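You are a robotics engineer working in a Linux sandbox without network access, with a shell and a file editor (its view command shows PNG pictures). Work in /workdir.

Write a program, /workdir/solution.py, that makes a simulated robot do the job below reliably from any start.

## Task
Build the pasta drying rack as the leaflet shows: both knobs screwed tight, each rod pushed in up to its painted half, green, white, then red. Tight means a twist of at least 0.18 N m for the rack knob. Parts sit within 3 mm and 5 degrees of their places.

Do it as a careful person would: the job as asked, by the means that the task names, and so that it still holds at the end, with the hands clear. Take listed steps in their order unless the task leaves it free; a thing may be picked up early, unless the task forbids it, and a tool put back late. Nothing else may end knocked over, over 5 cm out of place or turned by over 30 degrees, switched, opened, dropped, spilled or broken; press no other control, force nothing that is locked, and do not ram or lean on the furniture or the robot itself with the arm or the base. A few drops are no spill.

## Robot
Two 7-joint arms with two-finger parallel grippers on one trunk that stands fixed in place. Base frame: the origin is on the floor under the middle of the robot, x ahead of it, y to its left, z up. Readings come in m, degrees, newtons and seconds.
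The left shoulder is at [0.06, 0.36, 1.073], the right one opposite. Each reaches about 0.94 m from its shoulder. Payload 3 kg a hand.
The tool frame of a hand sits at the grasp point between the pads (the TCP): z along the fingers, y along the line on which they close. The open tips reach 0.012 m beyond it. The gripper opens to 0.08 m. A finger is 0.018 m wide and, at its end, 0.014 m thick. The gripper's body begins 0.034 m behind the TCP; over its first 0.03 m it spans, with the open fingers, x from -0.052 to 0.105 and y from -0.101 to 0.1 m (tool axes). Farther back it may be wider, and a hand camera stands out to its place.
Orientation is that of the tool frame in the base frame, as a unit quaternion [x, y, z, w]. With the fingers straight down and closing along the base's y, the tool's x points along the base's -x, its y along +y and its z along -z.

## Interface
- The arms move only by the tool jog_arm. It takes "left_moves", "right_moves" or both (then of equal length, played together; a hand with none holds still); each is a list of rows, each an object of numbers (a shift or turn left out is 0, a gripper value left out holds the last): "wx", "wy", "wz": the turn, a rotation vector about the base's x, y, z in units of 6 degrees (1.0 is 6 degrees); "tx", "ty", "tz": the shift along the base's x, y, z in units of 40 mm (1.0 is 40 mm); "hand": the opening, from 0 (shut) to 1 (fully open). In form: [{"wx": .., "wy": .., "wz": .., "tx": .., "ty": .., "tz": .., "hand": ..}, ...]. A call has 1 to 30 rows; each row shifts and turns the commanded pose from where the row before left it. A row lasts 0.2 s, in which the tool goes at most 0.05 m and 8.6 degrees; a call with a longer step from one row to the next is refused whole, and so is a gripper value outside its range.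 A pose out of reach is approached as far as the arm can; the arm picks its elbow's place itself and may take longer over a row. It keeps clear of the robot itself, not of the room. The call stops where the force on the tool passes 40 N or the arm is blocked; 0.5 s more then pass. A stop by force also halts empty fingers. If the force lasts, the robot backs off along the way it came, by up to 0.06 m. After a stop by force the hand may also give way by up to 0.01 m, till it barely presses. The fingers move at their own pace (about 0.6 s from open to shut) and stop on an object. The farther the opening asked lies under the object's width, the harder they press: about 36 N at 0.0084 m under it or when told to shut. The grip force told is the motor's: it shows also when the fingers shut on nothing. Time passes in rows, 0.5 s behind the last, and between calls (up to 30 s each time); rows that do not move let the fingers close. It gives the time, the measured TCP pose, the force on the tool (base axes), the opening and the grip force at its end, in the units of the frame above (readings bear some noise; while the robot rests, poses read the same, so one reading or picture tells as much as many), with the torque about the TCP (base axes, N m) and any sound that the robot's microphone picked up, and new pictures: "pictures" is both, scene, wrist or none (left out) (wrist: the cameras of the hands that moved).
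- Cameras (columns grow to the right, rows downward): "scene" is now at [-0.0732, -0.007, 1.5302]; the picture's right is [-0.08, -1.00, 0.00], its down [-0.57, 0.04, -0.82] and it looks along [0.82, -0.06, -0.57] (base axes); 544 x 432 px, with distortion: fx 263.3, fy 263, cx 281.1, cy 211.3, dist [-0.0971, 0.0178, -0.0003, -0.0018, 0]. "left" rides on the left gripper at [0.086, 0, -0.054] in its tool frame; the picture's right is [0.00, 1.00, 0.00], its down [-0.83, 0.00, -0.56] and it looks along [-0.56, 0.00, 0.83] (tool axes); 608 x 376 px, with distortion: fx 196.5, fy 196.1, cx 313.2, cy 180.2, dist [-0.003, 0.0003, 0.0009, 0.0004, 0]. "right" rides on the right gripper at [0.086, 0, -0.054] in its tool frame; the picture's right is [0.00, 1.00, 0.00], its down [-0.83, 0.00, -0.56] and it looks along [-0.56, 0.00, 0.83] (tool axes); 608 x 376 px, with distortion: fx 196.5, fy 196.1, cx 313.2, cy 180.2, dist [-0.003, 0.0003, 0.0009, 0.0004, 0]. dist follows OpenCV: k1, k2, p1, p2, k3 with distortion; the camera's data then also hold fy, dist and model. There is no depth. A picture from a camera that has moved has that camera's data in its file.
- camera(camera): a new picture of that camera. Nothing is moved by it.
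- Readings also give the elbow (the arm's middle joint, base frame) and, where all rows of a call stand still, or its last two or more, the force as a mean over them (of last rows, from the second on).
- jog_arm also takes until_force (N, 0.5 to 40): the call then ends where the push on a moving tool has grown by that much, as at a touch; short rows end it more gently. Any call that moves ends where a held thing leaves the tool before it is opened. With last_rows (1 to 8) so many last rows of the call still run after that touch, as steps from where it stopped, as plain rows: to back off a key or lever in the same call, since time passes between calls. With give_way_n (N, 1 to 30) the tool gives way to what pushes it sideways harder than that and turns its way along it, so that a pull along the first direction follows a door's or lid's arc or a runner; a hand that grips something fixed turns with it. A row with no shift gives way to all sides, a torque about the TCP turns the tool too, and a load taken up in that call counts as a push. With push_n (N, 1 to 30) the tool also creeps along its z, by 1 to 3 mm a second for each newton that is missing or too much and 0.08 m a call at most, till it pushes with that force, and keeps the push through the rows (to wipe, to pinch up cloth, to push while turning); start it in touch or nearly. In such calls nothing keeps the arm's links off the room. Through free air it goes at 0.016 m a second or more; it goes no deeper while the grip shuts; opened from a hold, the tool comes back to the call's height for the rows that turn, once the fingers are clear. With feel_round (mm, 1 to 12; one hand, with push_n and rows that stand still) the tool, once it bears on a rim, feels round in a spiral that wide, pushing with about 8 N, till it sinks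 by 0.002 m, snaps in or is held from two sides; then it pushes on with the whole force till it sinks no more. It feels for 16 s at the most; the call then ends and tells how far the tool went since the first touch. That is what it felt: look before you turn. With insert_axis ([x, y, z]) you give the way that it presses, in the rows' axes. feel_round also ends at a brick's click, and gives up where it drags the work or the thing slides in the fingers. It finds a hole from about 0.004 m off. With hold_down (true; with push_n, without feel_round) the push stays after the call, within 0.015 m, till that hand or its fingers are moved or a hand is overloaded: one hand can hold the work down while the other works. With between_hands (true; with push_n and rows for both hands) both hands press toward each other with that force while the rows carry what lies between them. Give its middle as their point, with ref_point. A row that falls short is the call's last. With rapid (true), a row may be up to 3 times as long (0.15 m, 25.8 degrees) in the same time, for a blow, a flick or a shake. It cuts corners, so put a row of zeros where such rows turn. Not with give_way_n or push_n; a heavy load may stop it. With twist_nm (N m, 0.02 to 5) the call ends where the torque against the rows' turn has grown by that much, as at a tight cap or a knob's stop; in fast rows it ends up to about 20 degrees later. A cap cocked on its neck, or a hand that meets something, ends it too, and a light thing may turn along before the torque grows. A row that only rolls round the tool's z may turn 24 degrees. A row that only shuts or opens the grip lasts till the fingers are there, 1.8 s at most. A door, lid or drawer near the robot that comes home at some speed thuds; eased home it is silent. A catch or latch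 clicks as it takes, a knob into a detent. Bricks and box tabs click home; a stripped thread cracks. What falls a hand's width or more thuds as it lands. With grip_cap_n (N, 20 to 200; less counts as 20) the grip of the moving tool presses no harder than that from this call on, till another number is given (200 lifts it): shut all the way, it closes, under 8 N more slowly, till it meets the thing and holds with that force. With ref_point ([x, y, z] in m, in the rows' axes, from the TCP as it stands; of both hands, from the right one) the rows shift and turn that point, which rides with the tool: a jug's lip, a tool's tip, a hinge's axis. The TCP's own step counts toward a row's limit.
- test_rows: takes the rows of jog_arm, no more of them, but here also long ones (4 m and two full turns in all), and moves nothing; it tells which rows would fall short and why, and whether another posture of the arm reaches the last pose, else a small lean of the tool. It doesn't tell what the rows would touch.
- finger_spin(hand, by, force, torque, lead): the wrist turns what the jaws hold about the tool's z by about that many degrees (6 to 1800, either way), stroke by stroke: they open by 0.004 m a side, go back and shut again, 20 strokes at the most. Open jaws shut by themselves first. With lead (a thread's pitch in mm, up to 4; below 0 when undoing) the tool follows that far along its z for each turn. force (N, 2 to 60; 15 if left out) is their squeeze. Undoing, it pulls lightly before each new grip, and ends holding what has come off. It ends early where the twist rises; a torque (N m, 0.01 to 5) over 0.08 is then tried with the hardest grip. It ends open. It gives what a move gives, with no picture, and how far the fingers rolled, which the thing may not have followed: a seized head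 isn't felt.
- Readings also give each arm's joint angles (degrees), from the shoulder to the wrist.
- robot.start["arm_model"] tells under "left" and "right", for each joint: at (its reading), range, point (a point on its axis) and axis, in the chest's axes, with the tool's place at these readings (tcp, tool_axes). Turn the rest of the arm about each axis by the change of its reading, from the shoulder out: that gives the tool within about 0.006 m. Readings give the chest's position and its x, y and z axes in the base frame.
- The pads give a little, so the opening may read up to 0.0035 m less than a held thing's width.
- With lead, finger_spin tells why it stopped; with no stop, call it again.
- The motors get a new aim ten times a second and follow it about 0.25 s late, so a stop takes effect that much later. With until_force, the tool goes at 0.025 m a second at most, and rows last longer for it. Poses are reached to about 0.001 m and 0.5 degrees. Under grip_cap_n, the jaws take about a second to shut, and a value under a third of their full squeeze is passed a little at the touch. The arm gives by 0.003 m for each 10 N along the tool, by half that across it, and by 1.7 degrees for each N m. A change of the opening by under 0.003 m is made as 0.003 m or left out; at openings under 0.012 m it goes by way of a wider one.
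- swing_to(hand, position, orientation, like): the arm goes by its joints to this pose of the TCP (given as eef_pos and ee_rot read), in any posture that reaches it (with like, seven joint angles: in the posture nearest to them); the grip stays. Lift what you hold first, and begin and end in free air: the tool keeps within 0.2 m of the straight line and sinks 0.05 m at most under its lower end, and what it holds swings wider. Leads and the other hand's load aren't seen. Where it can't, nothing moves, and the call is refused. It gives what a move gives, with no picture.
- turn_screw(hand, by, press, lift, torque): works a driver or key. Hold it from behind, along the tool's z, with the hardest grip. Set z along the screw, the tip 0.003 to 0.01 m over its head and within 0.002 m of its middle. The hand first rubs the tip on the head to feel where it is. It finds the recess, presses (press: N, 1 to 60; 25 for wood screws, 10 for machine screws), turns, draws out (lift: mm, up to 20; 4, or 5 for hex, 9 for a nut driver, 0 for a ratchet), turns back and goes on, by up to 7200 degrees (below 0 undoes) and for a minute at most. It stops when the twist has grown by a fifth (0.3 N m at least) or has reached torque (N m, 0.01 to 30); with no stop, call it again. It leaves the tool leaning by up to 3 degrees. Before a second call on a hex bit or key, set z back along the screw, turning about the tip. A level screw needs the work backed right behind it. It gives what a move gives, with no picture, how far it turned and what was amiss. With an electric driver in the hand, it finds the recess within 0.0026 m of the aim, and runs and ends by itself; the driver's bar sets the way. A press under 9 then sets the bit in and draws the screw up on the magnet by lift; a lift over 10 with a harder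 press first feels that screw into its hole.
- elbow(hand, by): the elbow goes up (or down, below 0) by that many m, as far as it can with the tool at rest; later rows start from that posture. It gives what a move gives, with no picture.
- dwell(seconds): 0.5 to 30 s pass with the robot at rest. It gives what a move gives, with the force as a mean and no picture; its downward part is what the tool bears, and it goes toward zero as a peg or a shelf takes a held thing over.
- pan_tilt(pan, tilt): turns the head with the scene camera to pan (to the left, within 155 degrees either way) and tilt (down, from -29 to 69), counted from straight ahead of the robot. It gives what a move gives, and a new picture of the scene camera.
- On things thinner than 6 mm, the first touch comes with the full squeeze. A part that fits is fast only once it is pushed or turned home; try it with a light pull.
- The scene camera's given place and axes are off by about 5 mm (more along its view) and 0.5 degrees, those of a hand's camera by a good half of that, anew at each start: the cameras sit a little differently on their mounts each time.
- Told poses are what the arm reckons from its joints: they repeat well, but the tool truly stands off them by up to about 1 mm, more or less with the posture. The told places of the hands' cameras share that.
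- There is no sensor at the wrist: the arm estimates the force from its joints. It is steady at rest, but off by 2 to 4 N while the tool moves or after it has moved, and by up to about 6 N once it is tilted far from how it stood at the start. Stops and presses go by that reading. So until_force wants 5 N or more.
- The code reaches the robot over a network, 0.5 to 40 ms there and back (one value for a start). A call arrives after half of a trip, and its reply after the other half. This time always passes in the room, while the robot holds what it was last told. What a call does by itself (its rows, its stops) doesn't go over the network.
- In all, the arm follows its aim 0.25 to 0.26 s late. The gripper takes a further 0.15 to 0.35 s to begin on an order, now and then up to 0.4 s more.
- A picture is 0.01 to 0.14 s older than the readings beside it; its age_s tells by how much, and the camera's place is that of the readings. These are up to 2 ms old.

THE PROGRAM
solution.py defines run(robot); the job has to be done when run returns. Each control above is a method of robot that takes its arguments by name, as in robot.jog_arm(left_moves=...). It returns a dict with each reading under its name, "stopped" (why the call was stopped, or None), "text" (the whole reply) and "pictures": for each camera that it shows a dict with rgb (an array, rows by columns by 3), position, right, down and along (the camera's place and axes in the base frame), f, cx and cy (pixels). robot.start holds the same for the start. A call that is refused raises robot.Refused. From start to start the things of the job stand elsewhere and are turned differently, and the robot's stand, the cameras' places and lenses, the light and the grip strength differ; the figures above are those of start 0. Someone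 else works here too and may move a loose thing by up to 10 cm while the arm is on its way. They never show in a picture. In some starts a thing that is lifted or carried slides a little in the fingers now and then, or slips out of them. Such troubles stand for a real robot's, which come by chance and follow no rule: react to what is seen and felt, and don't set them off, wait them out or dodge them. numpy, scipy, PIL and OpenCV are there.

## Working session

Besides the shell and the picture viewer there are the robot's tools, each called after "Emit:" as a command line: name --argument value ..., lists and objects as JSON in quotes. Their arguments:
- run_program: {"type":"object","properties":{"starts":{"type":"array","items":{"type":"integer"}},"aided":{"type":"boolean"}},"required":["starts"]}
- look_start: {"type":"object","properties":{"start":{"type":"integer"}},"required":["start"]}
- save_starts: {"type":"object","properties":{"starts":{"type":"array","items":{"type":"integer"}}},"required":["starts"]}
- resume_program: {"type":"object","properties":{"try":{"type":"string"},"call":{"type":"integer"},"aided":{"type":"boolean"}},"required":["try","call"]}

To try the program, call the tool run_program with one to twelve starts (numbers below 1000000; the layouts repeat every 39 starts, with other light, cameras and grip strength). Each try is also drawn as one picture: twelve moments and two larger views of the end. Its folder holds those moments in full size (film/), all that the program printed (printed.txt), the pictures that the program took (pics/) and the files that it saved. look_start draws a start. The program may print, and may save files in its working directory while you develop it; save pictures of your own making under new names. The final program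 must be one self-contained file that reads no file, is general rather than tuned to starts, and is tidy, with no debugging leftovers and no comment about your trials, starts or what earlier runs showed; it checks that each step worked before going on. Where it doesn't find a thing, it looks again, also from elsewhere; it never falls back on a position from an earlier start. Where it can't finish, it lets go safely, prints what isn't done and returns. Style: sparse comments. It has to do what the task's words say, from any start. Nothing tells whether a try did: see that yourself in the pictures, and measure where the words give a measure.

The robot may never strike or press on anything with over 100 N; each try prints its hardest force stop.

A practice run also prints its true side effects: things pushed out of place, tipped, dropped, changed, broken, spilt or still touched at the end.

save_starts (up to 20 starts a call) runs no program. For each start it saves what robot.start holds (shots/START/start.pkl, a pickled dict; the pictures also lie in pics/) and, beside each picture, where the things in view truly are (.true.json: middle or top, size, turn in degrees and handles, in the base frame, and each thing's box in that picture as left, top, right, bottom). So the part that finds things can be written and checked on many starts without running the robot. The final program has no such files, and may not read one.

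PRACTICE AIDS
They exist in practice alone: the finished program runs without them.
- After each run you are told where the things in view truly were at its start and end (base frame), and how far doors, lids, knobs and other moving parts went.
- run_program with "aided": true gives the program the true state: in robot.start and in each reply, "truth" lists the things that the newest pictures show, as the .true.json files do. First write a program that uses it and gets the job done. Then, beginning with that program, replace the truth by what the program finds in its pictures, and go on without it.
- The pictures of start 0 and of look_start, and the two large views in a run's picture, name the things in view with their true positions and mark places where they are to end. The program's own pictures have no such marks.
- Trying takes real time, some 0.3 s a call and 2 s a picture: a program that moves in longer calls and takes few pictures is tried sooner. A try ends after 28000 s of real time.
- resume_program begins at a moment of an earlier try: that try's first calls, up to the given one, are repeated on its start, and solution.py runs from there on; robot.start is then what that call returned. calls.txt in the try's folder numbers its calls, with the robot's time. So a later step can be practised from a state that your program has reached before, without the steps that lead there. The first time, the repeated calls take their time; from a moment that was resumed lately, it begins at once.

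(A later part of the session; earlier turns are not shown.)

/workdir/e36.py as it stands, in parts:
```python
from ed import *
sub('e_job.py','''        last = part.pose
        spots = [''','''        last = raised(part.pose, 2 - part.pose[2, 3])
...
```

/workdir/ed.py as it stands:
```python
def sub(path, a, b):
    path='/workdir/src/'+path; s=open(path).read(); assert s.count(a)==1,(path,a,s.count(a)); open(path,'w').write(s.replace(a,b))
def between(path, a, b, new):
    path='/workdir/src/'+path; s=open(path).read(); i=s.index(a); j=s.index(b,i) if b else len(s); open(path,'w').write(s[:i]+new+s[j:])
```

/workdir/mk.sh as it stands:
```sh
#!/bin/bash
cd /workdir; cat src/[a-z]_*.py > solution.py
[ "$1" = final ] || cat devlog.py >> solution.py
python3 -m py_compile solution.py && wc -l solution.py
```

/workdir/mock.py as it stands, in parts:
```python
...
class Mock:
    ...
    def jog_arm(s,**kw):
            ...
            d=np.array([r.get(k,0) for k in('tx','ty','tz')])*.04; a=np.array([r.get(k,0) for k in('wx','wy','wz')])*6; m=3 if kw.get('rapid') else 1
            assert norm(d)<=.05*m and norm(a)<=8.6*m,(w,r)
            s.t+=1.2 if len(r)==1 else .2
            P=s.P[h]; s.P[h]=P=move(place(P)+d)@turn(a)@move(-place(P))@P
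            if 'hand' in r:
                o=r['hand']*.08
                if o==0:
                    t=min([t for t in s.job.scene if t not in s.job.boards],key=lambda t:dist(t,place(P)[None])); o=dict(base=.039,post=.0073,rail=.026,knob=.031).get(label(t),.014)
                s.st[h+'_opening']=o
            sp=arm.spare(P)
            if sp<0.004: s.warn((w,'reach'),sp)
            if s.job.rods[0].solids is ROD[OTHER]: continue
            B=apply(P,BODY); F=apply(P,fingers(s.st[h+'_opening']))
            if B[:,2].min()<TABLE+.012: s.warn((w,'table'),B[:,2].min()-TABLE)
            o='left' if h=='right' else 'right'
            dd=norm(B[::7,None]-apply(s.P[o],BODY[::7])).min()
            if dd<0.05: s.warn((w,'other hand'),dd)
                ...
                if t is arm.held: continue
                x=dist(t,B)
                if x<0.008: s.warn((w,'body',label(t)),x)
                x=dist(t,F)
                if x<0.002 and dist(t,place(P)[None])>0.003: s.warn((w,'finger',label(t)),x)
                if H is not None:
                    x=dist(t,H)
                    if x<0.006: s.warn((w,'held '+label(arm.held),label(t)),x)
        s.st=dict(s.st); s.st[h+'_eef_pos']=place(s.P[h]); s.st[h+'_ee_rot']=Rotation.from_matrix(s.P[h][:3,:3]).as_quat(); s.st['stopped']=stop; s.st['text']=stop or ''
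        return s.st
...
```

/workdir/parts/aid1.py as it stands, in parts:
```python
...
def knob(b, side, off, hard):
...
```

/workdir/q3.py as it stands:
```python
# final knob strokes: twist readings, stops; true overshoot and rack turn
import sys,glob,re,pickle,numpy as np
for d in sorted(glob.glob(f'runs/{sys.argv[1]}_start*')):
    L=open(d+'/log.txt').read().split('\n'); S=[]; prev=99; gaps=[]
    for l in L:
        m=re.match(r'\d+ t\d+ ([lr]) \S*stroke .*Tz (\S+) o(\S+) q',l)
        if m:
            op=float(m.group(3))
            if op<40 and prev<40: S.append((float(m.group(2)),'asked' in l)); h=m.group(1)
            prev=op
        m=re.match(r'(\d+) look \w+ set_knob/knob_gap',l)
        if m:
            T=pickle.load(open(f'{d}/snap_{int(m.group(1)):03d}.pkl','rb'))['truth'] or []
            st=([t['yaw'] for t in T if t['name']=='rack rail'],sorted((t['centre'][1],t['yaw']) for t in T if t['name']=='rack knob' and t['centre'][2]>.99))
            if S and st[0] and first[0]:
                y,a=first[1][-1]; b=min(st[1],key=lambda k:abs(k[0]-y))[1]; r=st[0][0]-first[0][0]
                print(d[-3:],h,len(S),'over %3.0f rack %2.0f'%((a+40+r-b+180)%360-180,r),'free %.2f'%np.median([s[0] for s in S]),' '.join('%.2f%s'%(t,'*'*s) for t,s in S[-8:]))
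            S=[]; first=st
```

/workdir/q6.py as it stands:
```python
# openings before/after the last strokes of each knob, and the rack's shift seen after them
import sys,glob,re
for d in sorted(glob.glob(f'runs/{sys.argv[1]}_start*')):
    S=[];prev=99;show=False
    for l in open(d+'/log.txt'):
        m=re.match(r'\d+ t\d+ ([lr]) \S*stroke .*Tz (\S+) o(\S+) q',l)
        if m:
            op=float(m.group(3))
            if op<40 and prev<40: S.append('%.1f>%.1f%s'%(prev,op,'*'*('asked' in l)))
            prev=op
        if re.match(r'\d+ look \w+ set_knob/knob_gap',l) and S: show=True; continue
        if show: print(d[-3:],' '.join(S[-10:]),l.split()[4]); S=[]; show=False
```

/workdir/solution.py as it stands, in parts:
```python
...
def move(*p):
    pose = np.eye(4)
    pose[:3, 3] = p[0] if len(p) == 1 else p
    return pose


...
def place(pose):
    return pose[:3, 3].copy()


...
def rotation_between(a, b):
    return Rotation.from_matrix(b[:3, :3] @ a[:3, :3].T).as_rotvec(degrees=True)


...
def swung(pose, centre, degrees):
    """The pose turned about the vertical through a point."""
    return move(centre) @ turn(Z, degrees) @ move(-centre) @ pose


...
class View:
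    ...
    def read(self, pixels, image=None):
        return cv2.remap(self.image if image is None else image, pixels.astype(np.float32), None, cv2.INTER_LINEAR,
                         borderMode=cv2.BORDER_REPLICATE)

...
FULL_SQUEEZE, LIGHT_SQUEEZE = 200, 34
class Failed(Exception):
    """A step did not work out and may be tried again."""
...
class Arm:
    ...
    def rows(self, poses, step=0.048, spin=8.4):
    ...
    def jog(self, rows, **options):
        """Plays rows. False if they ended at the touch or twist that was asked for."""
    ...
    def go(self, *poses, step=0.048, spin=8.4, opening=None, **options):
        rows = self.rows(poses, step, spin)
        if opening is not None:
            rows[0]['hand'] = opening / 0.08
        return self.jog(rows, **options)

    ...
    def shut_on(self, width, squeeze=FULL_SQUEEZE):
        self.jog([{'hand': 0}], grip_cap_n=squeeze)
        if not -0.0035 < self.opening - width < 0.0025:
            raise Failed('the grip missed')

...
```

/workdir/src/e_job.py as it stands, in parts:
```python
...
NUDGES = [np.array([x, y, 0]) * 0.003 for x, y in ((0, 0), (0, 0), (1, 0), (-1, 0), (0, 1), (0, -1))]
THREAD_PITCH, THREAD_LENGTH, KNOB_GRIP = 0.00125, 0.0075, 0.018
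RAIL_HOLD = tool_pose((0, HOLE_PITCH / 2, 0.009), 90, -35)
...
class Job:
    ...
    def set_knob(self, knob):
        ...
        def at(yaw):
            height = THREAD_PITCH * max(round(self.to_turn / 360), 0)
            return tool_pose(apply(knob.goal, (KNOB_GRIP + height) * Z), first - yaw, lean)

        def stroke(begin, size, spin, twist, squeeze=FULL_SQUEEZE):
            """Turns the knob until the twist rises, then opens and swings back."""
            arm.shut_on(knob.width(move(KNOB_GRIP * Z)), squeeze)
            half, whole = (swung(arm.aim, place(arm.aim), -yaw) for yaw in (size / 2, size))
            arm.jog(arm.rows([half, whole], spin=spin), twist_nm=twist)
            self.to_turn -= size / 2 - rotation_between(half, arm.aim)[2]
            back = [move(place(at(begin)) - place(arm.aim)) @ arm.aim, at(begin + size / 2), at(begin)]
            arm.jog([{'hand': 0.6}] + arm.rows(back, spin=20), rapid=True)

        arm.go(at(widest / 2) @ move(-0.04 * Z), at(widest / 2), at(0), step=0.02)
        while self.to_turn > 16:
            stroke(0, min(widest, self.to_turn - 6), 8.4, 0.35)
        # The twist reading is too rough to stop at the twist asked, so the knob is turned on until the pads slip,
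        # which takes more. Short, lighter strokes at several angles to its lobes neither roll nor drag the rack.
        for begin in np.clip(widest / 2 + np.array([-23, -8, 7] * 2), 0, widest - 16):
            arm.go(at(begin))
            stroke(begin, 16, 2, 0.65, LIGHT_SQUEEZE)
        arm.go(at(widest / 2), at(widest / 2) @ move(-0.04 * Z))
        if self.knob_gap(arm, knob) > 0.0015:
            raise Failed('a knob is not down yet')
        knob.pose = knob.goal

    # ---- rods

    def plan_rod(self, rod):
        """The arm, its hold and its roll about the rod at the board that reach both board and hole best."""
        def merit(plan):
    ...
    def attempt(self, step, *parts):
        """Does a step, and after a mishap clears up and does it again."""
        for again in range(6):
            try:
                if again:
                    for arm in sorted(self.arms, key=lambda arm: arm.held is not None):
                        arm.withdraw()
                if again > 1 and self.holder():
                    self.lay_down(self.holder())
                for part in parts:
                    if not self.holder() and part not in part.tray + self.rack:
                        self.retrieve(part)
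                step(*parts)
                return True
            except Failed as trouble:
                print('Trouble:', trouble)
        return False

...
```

```bash
cd /workdir && export OMP_NUM_THREADS=1 && cp solution.py old/solution_v8b_final.py && python3 - <<'E'
from ed import *
between('e_job.py','        def stroke(begin, size, spin, twist','        arm.go(at(widest / 2), at(widest / 2) @ move(-0.04 * Z))','''        def stroke(begin, size, spin, twist, squeeze=FULL_SQUEEZE):
            """Turns the knob until the twist rises, then opens and swings back. Gives the change of its width."""
            arm.shut_on(knob.width(move(KNOB_GRIP * Z)), squeeze)
            width = arm.opening
            half, whole = (swung(arm.aim, place(arm.aim), -yaw) for yaw in (size / 2, size))
            arm.jog(arm.rows([half, whole], spin=spin), twist_nm=twist)
            change = abs(arm.opening - width)
            self.to_turn -= size / 2 - rotation_between(half, arm.aim)[2]
            back = [move(place(at(begin)) - place(arm.aim)) @ arm.aim, at(begin + size / 2), at(begin)]
            arm.jog([{'hand': 0.6}] + arm.rows(back, spin=20), rapid=True)
            return change

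        arm.go(at(widest / 2) @ move(-0.04 * Z), at(widest / 2), at(0), step=0.02)
        while self.to_turn > 16:
            stroke(0, min(widest, self.to_turn - 6), 8.4, 0.35)
        # The twist reading is too rough to stop at the twist asked, so the knob is turned on until the pads ride
        # up and down its lobes, which takes more. Short, lighter strokes neither roll nor drag the rack.
        ridden = 0
        for begin in np.clip(widest / 2 + np.array([-23, -8, 7] * 10), 0, widest - 16):
            arm.go(at(begin))
            ridden += stroke(begin, 16, 2, 0.65, LIGHT_SQUEEZE)
            if ridden > 2 * LOBE_HEIGHT:
                break
        else:
            raise Failed('a knob does not come tight')
''')
sub('e_job.py','THREAD_PITCH, THREAD_LENGTH, KNOB_GRIP = 0.00125, 0.0075, 0.018','THREAD_PITCH, THREAD_LENGTH, KNOB_GRIP, LOBE_HEIGHT = 0.00125, 0.0075, 0.018, 0.00082')
E
cat > hook5.py <<'E'

# ---- practice hook: the count of turns for the left knob is short; stops after the knobs
_start_knob = Job.start_knob
def _short_count(self, knob):
    _start_knob(self, knob)
    if knob is self.knobs[1]: self.to_turn -= 40 + 300 * ((self.left.mount[0, 3] * 1e5) % 1)
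Job.start_knob = _short_count
_steps = Job.steps
Job.steps = lambda self: itertools.islice(_steps(self), 7)
E
grep -n "o==0" -A3 mock.py | head; sed -i "s/                s.st\[h+'_opening'\]=o$/                s.st[h+'_opening']=o/" mock.py; python3 - <<'E'
s=open('/workdir/mock.py').read()
a="        s.st=dict(s.st); s.st[h+'_eef_pos']"
if 'twist_nm' not in s:
    s=s.replace(a,"        if kw.get('twist_nm',0)>.5: s.st[h+'_opening']+=.0003\n"+a); open('/workdir/mock.py','w').write(s)
E
timeout 560 python3 mock.py 0 2>&1 | cut -c1-200 | head -3; ./mk.sh; cat hook5.py >> solution.py; python3 -m py_compile solution.py
```

```text
45:                if o==0:
46-                    t=min([t for t in s.job.scene if t not in s.job.boards],key=lambda t:dist(t,place(P)[None])); o=dict(base=.039,post=.0073,rail=.026,knob=.031).get(label(t),.014)
47-                s.st[h+'_opening']=o
48-            sp=arm.spare(P)
The rack is built.
0: 823s 339c 103p; 
enter_rod:1451<set_rod:1508 held g rail 1 [(-13, 0)]
1641 solution.py
```

Emit:
run_program --starts '[301,298,282,330,323,326,321,339]' --aided true

```text
start 301: the program ran to its end; ended at 1837 s after 748 calls; force stops 0; side effects: none; picture: runs/037_start301/film.png
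truly, at the start (base frame, m): rack post middle [0.789, 0.448, 0.89], turned -90.0 degrees; rack post middle [0.861, 0.448, 0.89], turned -90.0 degrees; rack rail middle [0.732, 0.183, 0.797], turned -90.0 degrees; green drying rod middle [0.794, -0.056, 0.79], turned -89.0 degrees; green drying rod middle [0.796, -0.198, 0.79], turned -90.0 degrees; white drying rod middle [0.794, -0.02, 0.79], turned -89.0 degrees; white drying rod middle [0.795, -0.128, 0.79], turned -89.0 degrees; white drying rod middle [0.796, -0.236, 0.79], turned -89.0 degrees; red drying rod middle [0.795, -0.092, 0.79], turned -89.0 degrees; red drying rod middle [0.795, -0.164, 0.79], turned -89.0 degrees; rack knob middle [0.71, 0.528, 0.807], turned -90.0 degrees; rack knob middle [0.71, 0.448, 0.807], turned -90.0 degrees; rail board middle [0.732, 0.183, 0.771], turned -90.0 degrees; rod board middle [0.795, -0.127, 0.774], turned -89.0 degrees
truly, at the end (base frame, m): rack post middle [0.846, 0.045, 0.882], turned 1.0 degrees; rack post middle [0.837, 0.325, 0.882], turned -90.0 degrees; rack rail middle [0.842, 0.185, 0.973], turned -88.0 degrees; green drying rod middle [0.794, -0.056, 0.79], turned -89.0 degrees; green drying rod middle [0.796, -0.198, 0.79], turned -90.0 degrees; white drying rod middle [0.794, -0.02, 0.79], turned -89.0 degrees; white drying rod middle [0.795, -0.128, 0.79], turned -89.0 degrees; white drying rod middle [0.796, -0.236, 0.79], turned -89.0 degrees; red drying rod middle [0.795, -0.092, 0.79], turned -89.0 degrees; red drying rod middle [0.795, -0.164, 0.79], turned -89.0 degrees; rack knob middle [0.846, 0.045, 1.001], turned -70.0 degrees; rack knob middle [0.838, 0.325, 1.001], turned -64.0 degrees; post board middle [0.785, 0.503, 0.783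], turned -90.0 degrees
Trouble: a part slipped out of the fingers
Trouble: a part is lost
Trouble: a part is lost
Trouble: a part lies where it cannot be taken
Trouble: a part slipped out of the fingers
The rack is built.

start 298: the program ran to its end; ended at 754 s after 406 calls; force stops 0; side effects: none; picture: runs/037_start298/film.png
truly, at the start (base frame, m): rack post middle [0.789, 0.398, 0.89], turned -90.0 degrees; rack post middle [0.861, 0.398, 0.89], turned -90.0 degrees; rack rail middle [0.732, 0.133, 0.797], turned -90.0 degrees; green drying rod middle [0.785, -0.116, 0.79], turned -90.0 degrees; green drying rod middle [0.785, -0.258, 0.79], turned -90.0 degrees; white drying rod middle [0.785, -0.08, 0.79], turned -90.0 degrees; white drying rod middle [0.785, -0.188, 0.79], turned -90.0 degrees; white drying rod middle [0.785, -0.296, 0.79], turned -90.0 degrees; red drying rod middle [0.785, -0.152, 0.79], turned -90.0 degrees; red drying rod middle [0.785, -0.224, 0.79], turned -90.0 degrees; rack knob middle [0.71, 0.478, 0.807], turned -90.0 degrees; rack knob middle [0.71, 0.398, 0.807], turned -90.0 degrees; rail board middle [0.732, 0.133, 0.771], turned -90.0 degrees; rod board middle [0.785, -0.187, 0.774], turned -90.0 degrees; post board middle [0.785, 0.453, 0.783], turned -90.0 degrees; pasta rack base middle [0.87, 0.133, 0.779], turned -90.0 degrees
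truly, at the end (base frame, m): rack post middle [0.847, -0.005, 0.881], turned -91.0 degrees; rack post middle [0.848, 0.275, 0.881], turned -92.0 degrees; rack rail middle [0.847, 0.136, 0.973], turned -91.0 degrees; green drying rod middle [0.785, -0.116, 0.79], turned -90.0 degrees; green drying rod middle [0.785, -0.258, 0.79], turned -90.0 degrees; white drying rod middle [0.785, -0.08, 0.79], turned -90.0 degrees; white drying rod middle [0.785, -0.188, 0.79], turned -90.0 degrees; white drying rod middle [0.785, -0.296, 0.79], turned -90.0 degrees; red drying rod middle [0.785, -0.152, 0.79], turned -90.0 degrees; red drying rod middle [0.785, -0.224, 0.79], turned -90.0 degrees; rack knob middle [0.847, -0.005, 1.001], turned -72.0 degrees; rack knob middle [0.848, 0.275, 1.001], turned -70.0 degrees; post board middle [0.785, 0.453, 0.783], turned -90.0 degrees
The rack is built.

start 282: the program ran to its end; ended at 635 s after 320 calls; force stops 0; side effects: none; picture: runs/037_start282/film.png
truly, at the start (base frame, m): rack post middle [0.78, 0.344, 0.89], turned -89.0 degrees; rack post middle [0.852, 0.346, 0.89], turned -89.0 degrees; rack rail middle [0.732, 0.083, 0.797], turned -90.0 degrees; green drying rod middle [0.769, -0.158, 0.79], turned -88.0 degrees; green drying rod middle [0.773, -0.3, 0.79], turned -88.0 degrees; white drying rod middle [0.768, -0.122, 0.79], turned -88.0 degrees; white drying rod middle [0.771, -0.23, 0.79], turned -88.0 degrees; white drying rod middle [0.774, -0.338, 0.79], turned -88.0 degrees; red drying rod middle [0.77, -0.194, 0.79], turned -88.0 degrees; red drying rod middle [0.772, -0.266, 0.79], turned -88.0 degrees; rack knob middle [0.699, 0.422, 0.807], turned -89.0 degrees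; rack knob middle [0.701, 0.342, 0.807], turned -89.0 degrees; rod board middle [0.771, -0.229, 0.774], turned -88.0 degrees
truly, at the end (base frame, m): rack post middle [0.836, -0.057, 0.881], turned -92.0 degrees; rack post middle [0.839, 0.223, 0.881], turned -92.0 degrees; rack rail middle [0.837, 0.083, 0.973], turned -91.0 degrees; green drying rod middle [0.769, -0.158, 0.79], turned -88.0 degrees; green drying rod middle [0.773, -0.3, 0.79], turned -88.0 degrees; white drying rod middle [0.768, -0.122, 0.79], turned -88.0 degrees; white drying rod middle [0.771, -0.23, 0.79], turned -88.0 degrees; white drying rod middle [0.774, -0.338, 0.79], turned -88.0 degrees; red drying rod middle [0.77, -0.194, 0.79], turned -88.0 degrees; red drying rod middle [0.772, -0.266, 0.79], turned -88.0 degrees; rack knob middle [0.836, -0.057, 1.001], turned -52.0 degrees; rack knob middle [0.839, 0.223, 1.001], turned -69.0 degrees
The rack is built.

start 330: the program ran to its end; ended at 664 s after 324 calls; force stops 0; side effects: none; picture: runs/037_start330/film.png
truly, at the start (base frame, m): rack post middle [0.739, 0.348, 0.89], turned -90.0 degrees; rack post middle [0.811, 0.348, 0.89], turned -90.0 degrees; rack rail middle [0.682, 0.083, 0.797], turned -90.0 degrees; green drying rod middle [0.735, -0.166, 0.79], turned -90.0 degrees; green drying rod middle [0.735, -0.308, 0.79], turned -90.0 degrees; white drying rod middle [0.735, -0.13, 0.79], turned -90.0 degrees; white drying rod middle [0.735, -0.238, 0.79], turned -90.0 degrees; white drying rod middle [0.735, -0.346, 0.79], turned -90.0 degrees; red drying rod middle [0.735, -0.202, 0.79], turned -90.0 degrees; red drying rod middle [0.735, -0.274, 0.79], turned -90.0 degrees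; rack knob middle [0.66, 0.428, 0.807], turned -90.0 degrees; rack knob middle [0.66, 0.348, 0.807], turned -90.0 degrees; rod board middle [0.735, -0.237, 0.774], turned -90.0 degrees; rail board middle [0.682, 0.083, 0.771], turned -90.0 degrees
truly, at the end (base frame, m): rack post middle [0.818, -0.057, 0.881], turned -92.0 degrees; rack post middle [0.823, 0.223, 0.881], turned -93.0 degrees; rack rail middle [0.82, 0.084, 0.973], turned -91.0 degrees; green drying rod middle [0.735, -0.166, 0.79], turned -90.0 degrees; green drying rod middle [0.735, -0.308, 0.79], turned -90.0 degrees; white drying rod middle [0.735, -0.13, 0.79], turned -90.0 degrees; white drying rod middle [0.735, -0.238, 0.79], turned -90.0 degrees; white drying rod middle [0.735, -0.346, 0.79], turned -90.0 degrees; red drying rod middle [0.735, -0.202, 0.79], turned -90.0 degrees; red drying rod middle [0.735, -0.274, 0.79], turned -90.0 degrees; rack knob middle [0.818, -0.057, 1.001], turned -79.0 degrees; rack knob middle [0.823, 0.223, 1.001], turned -76.0 degrees; post board middle [0.735, 0.403, 0.783], turned -90.0 degrees
The rack is built.

start 323: the program ran to its end; ended at 738 s after 396 calls; force stops 0; side effects: none; picture: runs/037_start323/film.png
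truly, at the start (base frame, m): rack post middle [0.739, 0.298, 0.89], turned -90.0 degrees; rack post middle [0.811, 0.298, 0.89], turned -90.0 degrees; rack rail middle [0.682, 0.033, 0.797], turned -90.0 degrees; green drying rod middle [0.7, -0.208, 0.79], turned -88.0 degrees; green drying rod middle [0.704, -0.349, 0.79], turned -88.0 degrees; white drying rod middle [0.699, -0.172, 0.79], turned -88.0 degrees; white drying rod middle [0.702, -0.28, 0.79], turned -88.0 degrees; white drying rod middle [0.705, -0.388, 0.79], turned -88.0 degrees; red drying rod middle [0.701, -0.244, 0.79], turned -88.0 degrees; red drying rod middle [0.703, -0.316, 0.79], turned -88.0 degrees; rack knob middle [0.66, 0.378, 0.807], turned -90.0 degrees; rack knob middle [0.66, 0.298, 0.807], turned -90.0 degrees; rod board middle [0.702, -0.278, 0.774], turned -88.0 degrees; rail board middle [0.682, 0.033, 0.771], turned -90.0 degrees; post board middle [0.735, 0.353, 0.783], turned -90.0 degrees; pasta rack base middle [0.82, 0.033, 0.779], turned -90.0 degrees
truly, at the end (base frame, m): rack post middle [0.818, -0.107, 0.881], turned -92.0 degrees; rack post middle [0.822, 0.173, 0.881], turned -92.0 degrees; rack rail middle [0.82, 0.033, 0.973], turned -91.0 degrees; green drying rod middle [0.7, -0.208, 0.79], turned -88.0 degrees; green drying rod middle [0.704, -0.349, 0.79], turned -88.0 degrees; white drying rod middle [0.699, -0.172, 0.79], turned -88.0 degrees; white drying rod middle [0.702, -0.28, 0.79], turned -88.0 degrees; white drying rod middle [0.705, -0.388, 0.79], turned -88.0 degrees; red drying rod middle [0.701, -0.244, 0.79], turned -88.0 degrees; red drying rod middle [0.703, -0.316, 0.79], turned -88.0 degrees; rack knob middle [0.818, -0.107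, 1.001], turned -57.0 degrees; rack knob middle [0.822, 0.173, 1.001], turned -78.0 degrees; post board middle [0.735, 0.353, 0.783], turned -90.0 degrees
Trouble: a part slipped out of the fingers
Trouble: the left arm fell short
The rack is built.

start 326: the program ran to its end; ended at 644 s after 330 calls; force stops 0; side effects: none; picture: runs/037_start326/film.png
truly, at the start (base frame, m): rack post middle [0.739, 0.348, 0.89], turned -90.0 degrees; rack post middle [0.811, 0.348, 0.89], turned -90.0 degrees; rack rail middle [0.682, 0.083, 0.797], turned -90.0 degrees; green drying rod middle [0.739, -0.162, 0.79], turned -90.0 degrees; green drying rod middle [0.74, -0.303, 0.79], turned -90.0 degrees; white drying rod middle [0.739, -0.126, 0.79], turned -90.0 degrees; white drying rod middle [0.74, -0.234, 0.79], turned -90.0 degrees; white drying rod middle [0.74, -0.342, 0.79], turned -90.0 degrees; red drying rod middle [0.74, -0.198, 0.79], turned -90.0 degrees; red drying rod middle [0.74, -0.27, 0.79], turned -90.0 degrees; rack knob middle [0.66, 0.428, 0.807], turned -90.0 degrees; rack knob middle [0.66, 0.348, 0.807], turned -90.0 degrees; rail board middle [0.682, 0.083, 0.771], turned -90.0 degrees; pasta rack base middle [0.82, 0.083, 0.779], turned -90.0 degrees; post board middle [0.735, 0.403, 0.783], turned -90.0 degrees
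truly, at the end (base frame, m): rack post middle [0.817, -0.056, 0.881], turned -92.0 degrees; rack post middle [0.821, 0.224, 0.881], turned -92.0 degrees; rack rail middle [0.819, 0.084, 0.973], turned -91.0 degrees; green drying rod middle [0.739, -0.162, 0.79], turned -90.0 degrees; green drying rod middle [0.74, -0.303, 0.79], turned -90.0 degrees; white drying rod middle [0.739, -0.126, 0.79], turned -90.0 degrees; white drying rod middle [0.74, -0.234, 0.79], turned -90.0 degrees; white drying rod middle [0.74, -0.342, 0.79], turned -90.0 degrees; red drying rod middle [0.74, -0.198, 0.79], turned -90.0 degrees; red drying rod middle [0.74, -0.27, 0.79], turned -90.0 degrees; rack knob middle [0.817, -0.056, 1.001], turned -62.0 degrees; rack knob middle [0.821, 0.224, 1.001], turned -88.0 degrees; post board middle [0.735, 0.403, 0.783], turned -90.0 degrees
The rack is built.

start 321: the program ran to its end; ended at 764 s after 407 calls; force stops 0; side effects: none; picture: runs/037_start321/film.png
truly, at the start (base frame, m): rack post middle [0.78, 0.344, 0.89], turned -89.0 degrees; rack post middle [0.852, 0.346, 0.89], turned -89.0 degrees; rack rail middle [0.732, 0.083, 0.797], turned -90.0 degrees; green drying rod middle [0.769, -0.158, 0.79], turned -88.0 degrees; green drying rod middle [0.773, -0.3, 0.79], turned -88.0 degrees; white drying rod middle [0.768, -0.122, 0.79], turned -88.0 degrees; white drying rod middle [0.771, -0.23, 0.79], turned -88.0 degrees; white drying rod middle [0.774, -0.338, 0.79], turned -88.0 degrees; red drying rod middle [0.77, -0.194, 0.79], turned -88.0 degrees; red drying rod middle [0.772, -0.266, 0.79], turned -88.0 degrees; rack knob middle [0.699, 0.422, 0.807], turned -89.0 degrees;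 rack knob middle [0.701, 0.342, 0.807], turned -89.0 degrees; rod board middle [0.771, -0.229, 0.774], turned -88.0 degrees; rail board middle [0.732, 0.083, 0.771], turned -90.0 degrees; post board middle [0.775, 0.399, 0.783], turned -89.0 degrees
truly, at the end (base frame, m): rack post middle [0.84, -0.056, 0.882], turned -93.0 degrees; rack post middle [0.852, 0.223, 0.882], turned -94.0 degrees; rack rail middle [0.846, 0.084, 0.973], turned -93.0 degrees; green drying rod middle [0.769, -0.158, 0.79], turned -88.0 degrees; green drying rod middle [0.773, -0.3, 0.79], turned -88.0 degrees; white drying rod middle [0.768, -0.122, 0.79], turned -88.0 degrees; white drying rod middle [0.771, -0.23, 0.79], turned -88.0 degrees; white drying rod middle [0.774, -0.338, 0.79], turned -88.0 degrees; red drying rod middle [0.77, -0.194, 0.79], turned -88.0 degrees; red drying rod middle [0.772, -0.266, 0.79], turned -88.0 degrees; rack knob middle [0.84, -0.056, 1.002], turned -60.0 degrees; rack knob middle [0.852, 0.223, 1.001], turned -75.0 degrees
The rack is built.

start 339: the program ran to its end; ended at 767 s after 393 calls; force stops 0; side effects: none; picture: runs/037_start339/film.png
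truly, at the start (base frame, m): rack post middle [0.789, 0.398, 0.89], turned -90.0 degrees; rack post middle [0.861, 0.398, 0.89], turned -90.0 degrees; rack rail middle [0.732, 0.133, 0.797], turned -90.0 degrees; green drying rod middle [0.785, -0.116, 0.79], turned -90.0 degrees; green drying rod middle [0.785, -0.258, 0.79], turned -90.0 degrees; white drying rod middle [0.785, -0.08, 0.79], turned -90.0 degrees; white drying rod middle [0.785, -0.188, 0.79], turned -90.0 degrees; white drying rod middle [0.785, -0.296, 0.79], turned -90.0 degrees; red drying rod middle [0.785, -0.152, 0.79], turned -90.0 degrees; red drying rod middle [0.785, -0.224, 0.79], turned -90.0 degrees; rack knob middle [0.71, 0.478, 0.807], turned -90.0 degrees; rack knob middle [0.71, 0.398, 0.807], turned -90.0 degrees; rail board middle [0.732, 0.133, 0.771], turned -90.0 degrees; rod board middle [0.785, -0.187, 0.774], turned -90.0 degrees
truly, at the end (base frame, m): rack post middle [0.842, -0.005, 0.881], turned -92.0 degrees; rack post middle [0.846, 0.275, 0.881], turned -92.0 degrees; rack rail middle [0.844, 0.135, 0.973], turned -91.0 degrees; green drying rod middle [0.785, -0.116, 0.79], turned -90.0 degrees; green drying rod middle [0.785, -0.258, 0.79], turned -90.0 degrees; white drying rod middle [0.785, -0.08, 0.79], turned -90.0 degrees; white drying rod middle [0.785, -0.188, 0.79], turned -90.0 degrees; white drying rod middle [0.785, -0.296, 0.79], turned -90.0 degrees; red drying rod middle [0.785, -0.152, 0.79], turned -90.0 degrees; red drying rod middle [0.785, -0.224, 0.79], turned -90.0 degrees; rack knob middle [0.842, -0.005, 1.001], turned -77.0 degrees; rack knob middle [0.846, 0.275, 1.001], turned -72.0 degrees; post board middle [0.785, 0.453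, 0.783], turned -90.0 degrees
The rack is built.
```

```bash
cd /workdir && export OMP_NUM_THREADS=1 && python3 q3.py 037 | cut -c1-40; sed -i 's/S\[-10:\]/S[-13:]/' q6.py; python3 q6.py 037 | sed 's/3\([01]\)\./\1./g'; grep -n -B3 -A1 "FAILED" runs/037_start323/log.txt | cut -c1-330; grep -n "FAILED\|SPOT" runs/037_start301/log.txt | cut -c1-120
```

```text
282 r 23 over   9 rack -2 free 0.01 0.05
282 l 22 over   8 rack  0 free 0.04 -0.0
298 l 36 over  20 rack -1 free -0.15 -0.
298 l 34 over  11 rack -1 free -0.08 -0.
301 l 36 over  11 rack  0 free 0.23 0.53
301 l 21 over  10 rack  0 free 0.07 0.50
321 r 23 over  15 rack -2 free -0.02 -0.
321 l 37 over  13 rack -2 free -0.05 -0.
323 r 23 over  13 rack -1 free 0.08 0.31
323 l 36 over  12 rack  0 free -0.11 -0.
326 r 21 over   7 rack -1 free -0.09 -0.
326 l 28 over   9 rack  0 free 0.04 0.01
330 r 29 over  25 rack -1 free 0.16 0.11
330 l 19 over  13 rack  0 free 0.05 0.23
339 l 41 over  13 rack -2 free 0.00 0.27
339 l 26 over  13 rack -1 free 0.01 -0.1
282 1.0>1.0 1.3>1.3 0.7>0.7 0.7>0.7 1.0>1.0 1.3>1.3 0.7>0.7 0.7>0.7 0.7>0.7 0.7>1.3 1.3>1.0 1.0>0.7 0.7>1.6 d5.6
282 1.0>1.0 1.0>1.0 1.0>1.0 0.7>0.7 1.0>1.0 1.0>1.0 1.0>1.0 1.0>1.0 1.0>1.3 1.3>1.0 1.0>0.7 0.7>1.3 1.3>1.0 d0.3
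298 1.1>1.1 0.7>0.7 1.1>1.1 0.6>0.6 1.1>1.1 0.6>0.6 1.2>1.1 0.6>0.7 0.6>0.6 0.8>1.3 1.3>0.7 0.6>0.6 0.6>1.3 d3.2
298 1.0>1.0 1.0>1.0 1.0>1.0 1.0>1.0 1.0>1.0 0.8>0.8 0.7>0.7 0.7>1.0 1.0>1.2 1.2>0.7 0.7>1.0 1.0>1.2 1.2>0.7 d4.0
301 0.5>0.5 0.8>0.8 1.1>1.1 0.8>0.8 1.3>1.3 1.1>0.8 0.8>0.8 0.8>0.8* 0.8>1.1 1.1>0.8* 0.8>0.8 0.8>1.1 1.3>0.8 d3.3
301 0.5>0.5 1.3>1.1 1.1>1.1 1.1>1.1 1.1>1.1 1.1>1.1 1.1>1.1 1.1>0.8 0.8>1.1 0.8>1.1 1.1>0.8 0.8>0.8 0.8>1.1 d0.9
321 1.2>1.1 1.0>1.0* 1.0>1.0 0.6>0.6 0.6>0.6 0.5>0.5 0.8>0.9 0.7>0.7 0.9>0.7 0.7>0.9 0.7>1.0* 1.2>0.6 1.4>0.8* d10.3
321 0.8>0.8 0.8>0.8 0.9>0.9 1.0>0.9 1.0>1.0 1.1>1.1 1.2>1.1 1.1>1.1 1.2>0.8 0.7>0.5 0.6>0.7 0.7>1.1 1.2>0.6 d5.8
323 0.6>0.6 0.9>0.9 0.8>0.8 0.4>0.4 1.3>1.3 0.8>0.6 0.6>0.8 0.6>0.9 1.1>0.9 0.9>0.8 0.8>0.9 0.9>1.1 1.1>0.6* d2.2
323 0.8>0.8 0.8>0.8 0.8>0.8 0.8>0.8 0.8>0.8 0.8>0.8 0.8>0.8 0.8>0.8 0.8>0.9 0.9>1.3 1.3>0.8 0.6>0.8 0.8>1.3 d1.5
326 1.6>1.6 1.6>1.6 1.2>1.2 0.8>0.8 0.8>0.8 0.8>0.8 0.8>0.8 0.8>0.8 1.6>1.6 1.6>0.8 0.8>0.8 0.8>1.6 1.6>1.2 d3.8
326 1.6>1.6 1.6>1.6 1.6>1.6 1.6>1.6 1.2>1.2 1.2>1.2 1.2>1.2 1.2>1.2 1.2>1.2 1.2>0.8 0.8>0.8 0.8>1.6 1.6>0.8 d0.5
330 1.2>1.2 1.2>1.2 1.2>0.8 0.8>0.8 0.8>0.8 0.8>0.8* 1.2>0.8 0.8>0.8* 0.8>0.8* 1.2>0.8 0.8>0.8 0.8>1.2 1.2>0.8 d3.8
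330 1.2>1.2 0.8>0.8 0.8>0.8 0.8>0.8 0.8>0.8 0.8>0.8 0.8>0.8 0.8>0.8 0.8>1.2 1.2>0.4 0.8>0.8* 0.8>1.2 1.2>0.8 d0.7
339 1.2>1.2 0.6>0.6 1.0>1.0 1.2>1.0 1.0>1.2 1.2>1.0 1.0>0.8 0.8>0.8* 1.2>1.2* 1.0>0.8 0.6>0.8* 1.0>1.2* 1.2>0.8 d6.0
339 1.0>1.0 1.0>1.0 1.0>1.0 1.0>1.0 0.8>0.8 0.8>0.8 0.8>0.8 0.8>1.0 1.0>1.2 1.2>0.6 0.6>0.8 0.8>1.0* 1.4>0.8 d1.1
58-52 t73 l set_post/pick [810.1 298.0 984.3] e [-0.5 0.1 0.3] [0.0 0.0 0.1] F [-2 0 -1] Tz -0.16 o40.5 q [30 38 -32 86 30 48 -27] 
59-53 t74 l set_post/pick [810.1 298.0 984.4] e [-0.5 0.1 0.4] [0.0 0.0 0.1] F [-2 0 -2] Tz -0.15 o7.3 q [30 38 -32 86 30 48 -27] 
60-54 t76 l <lambda>/set_post [810.2 297.5 1048.2] e [-0.4 -0.4 -10.8] [0.1 -0.1 0.1] F [-1 1 -2] Tz -0.11 o0.0 q [31 35 -36 82 28 55 -25] stopped in row 6 (left hand): the held thing left the tool; the commanded pose is now the measured one
61:FAILED a part slipped out of the fingers
62-55 t77 l <lambda> [810.3 297.6 1047.7] e [0.1 0.1 -0.5] [0.0 0.0 0.0] F [-0 1 -2] Tz -0.12 o8.0 q [31 35 -35 82 28 55 -25] 
--
144-126 t173 l _short_count/start_knob [661.2 377.4 851.8] e [-0.1 -0.2 -0.2] [-0.1 -0.1 0.1] F [-1 1 -4] Tz -0.18 o30.6 q [106 -61 -117 124 -34 20 -58] 
145-127 t174 l _short_count/start_knob [661.5 377.7 1052.1] e [0.2 0.1 0.1] [0.1 0.0 0.3] F [-1 -1 -3] Tz 0.03 o30.6 q [91 -52 -91 123 -24 39 -53] 
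146-128 t178 l _short_count/start_knob [755.1 -82.3 1048.5] e [-4.4 24.6 0.5] [0.0 -0.1 -1.4] F [-1 0 -4] Tz -0.12 o30.6 q [164 -76 -93 79 -99 56 37] left hand out of reach, approached as far as the arm can: row 11 (row 11: joint 1 at its end (1 is at the shoulder); short by 0.024 m and 1.0 degrees)
147:FAILED the left arm fell short
148-129 t178 r <lambda> [479.9 -499.9 1099.8] e [-0.1 0.1 -0.2] [0.1 -0.2 -0.1] F [-0 -1 -0] Tz -0.01 o80.1 q [-18 -20 -1 135 -0 64 -18] 
149-130 t179 r <lambda> [480.2 -500.2 1140.0] e [0.2 -0.2 -0.0] [0.1 -0.2 -0.1] F [0 -1 0] Tz -0.07 o80.1 q [-18 -21 -1 130 -0 70 -18] 
150-131 t180 r <lambda> [480.2 -499.9 1100.1] e [0.2 0.1 0.1] [0.1 -0.2 -0.1] F [-0 -0 1] Tz -0.08 o80.1 q [-17 -19 -1 135 -0 64 -18] 
151-132 t181 l <lambda> [756.0 -81.5 1067.0] e [0.9 0.8 -51.5] [-0.1 0.1 0.6] F [0 1 -3] Tz -0.13 o30.6 q [164 -75 -92 79 -98 57 36] left hand out of reach, approached as far as the arm can: row 2 (row 2: joint 1 at its end (1 is at the shoulder); short by 0.017 m and 0.0 degrees)
152:FAILED the left arm fell short
153-133 t185 l <lambda> [479.0 499.2 1098.5] e [-1.0 -0.8 -1.5] [-0.1 0.1 -0.1] F [-0 1 -2] Tz -0.11 o30.6 q [76 -78 -61 129 -62 104 31] 
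55:FAILED a part slipped out of the fingers
72:SPOT 7s 2 0.64 err[-0.4 -0.8 -0.7] 2.0 z [0.00 -1.00 0.01]
81:SPOT 12s 4 0.61 err[-0.5 -0.3 -0.0] -0.4 z [0.00 -1.00 -0.00]
102:SPOT 7s 2 0.51 err[7.2 -0.5 -0.2] -2.7 tilt86 z [0.03 -1.00 0.06]
111:SPOT 11s 4 0.40 err[6.3 0.2 0.9] 13.7 tilt86 z [0.03 -1.00 0.07]
120:SPOT 7s 2 0.48 err[7.8 -0.7 0.4] -44.0 tilt86 z [0.04 -1.00 0.08]
129:SPOT 10s 4 0.38 err[6.0 37.1 -4.9] 44.8 tilt86 z [0.00 1.00 -0.09]
141:SPOT 7s 2 0.19 err[-23.0 -250.2 93.6] 15.1 tilt86 z [-0.00 -0.05 1.00]
151:SPOT 7s 2 0.37 err[5.6 38.6 18.3] 10.0 tilt86 z [0.05 1.00 -0.03]
161:SPOT 7s 2 0.18 err[27.6 -214.7 -1.8] 39.2 tilt86 z [0.03 -1.00 -0.06]
162:FAILED a part is lost
179:SPOT 7s 2 0.45 err[0.2 -0.3 -0.3] 7.5 tilt86 z [-0.04 -1.00 0.05]
188:SPOT 11s 4 0.45 err[12.4 9.6 -8.2] 32.9 tilt86 z [0.04 1.00 -0.06]
197:SPOT 7s 2 0.42 err[8.1 -0.1 -0.1] 44.0 tilt86 z [0.04 -1.00 0.08]
198:SPOT 6s 2 0.45 err[7.4 0.1 1.3] -44.2 tilt86 z [0.05 -1.00 0.06]
211:SPOT 7s 2 0.23 err[-54.3 -171.0 102.8] -15.1 tilt86 z [0.02 0.02 1.00]
221:SPOT 7s 2 0.39 err[9.8 31.3 -0.9] -6.2 tilt86 z [0.01 -1.00 -0.01]
231:SPOT 8s 2 0.21 err[-40.2 -232.7 109.7] -7.0 tilt86 z [-0.04 -0.01 1.00]
232:FAILED a part is lost
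250:SPOT 7s 2 0.46 err[1.1 -0.3 -1.2] 3.1 tilt86 z [-0.03 -1.00 0.03]
259:SPOT 12s 4 0.38 err[5.9 0.5 1.0] -40.9 tilt86 z [0.03 -1.00 0.06]
268:SPOT 6s 2 0.43 err[1.4 -0.4 -2.6] 1.7 tilt86 z [-0.02 -1.00 0.02]
277:SPOT 11s 4 0.62 err[0.5 0.0 0.3] 0.3 tilt86 z [-0.04 -1.00 0.06]
298:SPOT 6s 2 0.54 err[8.6 0.7 -3.7] -16.7 z [0.11 -0.99 -0.04]
307:SPOT 11s 4 0.63 err[6.5 0.8 -6.3] 10.9 z [0.06 -1.00 -0.04]
311:FAILED a part lies where it cannot be taken
328:SPOT 7s 2 0.50 err[8.8 0.5 -4.0] -10.5 z [0.11 -0.99 -0.04]
337:SPOT 11s 4 0.55 err[7.2 1.5 -7.7] -0.7 z [0.06 -1.00 0.01]
369:SPOT 7s 2 0.88 err[-0.6 0.7 0.5] -18.7 z [-0.00 1.00 -0.02]
379:SPOT 13s 4 0.79 err[-0.0 0.4 -0.6] -19.8 z [-0.02 1.00 0.01]
390:FAILED a part slipped out of the fingers
405:SPOT 8s 2 0.88 err[0.4 0.3 -0.1] -11.9 z [-0.12 0.99 0.00]
415:SPOT 12s 4 0.83 err[0.4 0.2 -0.0] 43.5 z [-0.13 0.99 0.02]
445:SPOT 8s 2 0.77 err[-0.9 0.1 0.7] -6.5 z [-0.99 0.17 0.01]
454:SPOT 13s 4 0.76 err[-0.3 0.0 0.2] 34.6 z [-0.99 0.17 0.01]
```

```bash
cd /workdir && export OMP_NUM_THREADS=1 && python3 - <<'E'
from ed import *
sub('e_job.py','for again in range(6):','for again in range(8):')
E
cp -r src old/src_v8c; timeout 560 python3 mock.py 7 2>&1 | head -2 | cut -c1-100; ./mk.sh final; awk 'length>120' solution.py | wc -l; grep -c "SPY\|hook\|truth" solution.py; md5sum solution.py
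```

```text
The rack is built.
7: 853s 350c 105p; 
1567 solution.py
0
0
3b3dd2ffbccb6e9da074b2daf2b741b3  solution.py
```

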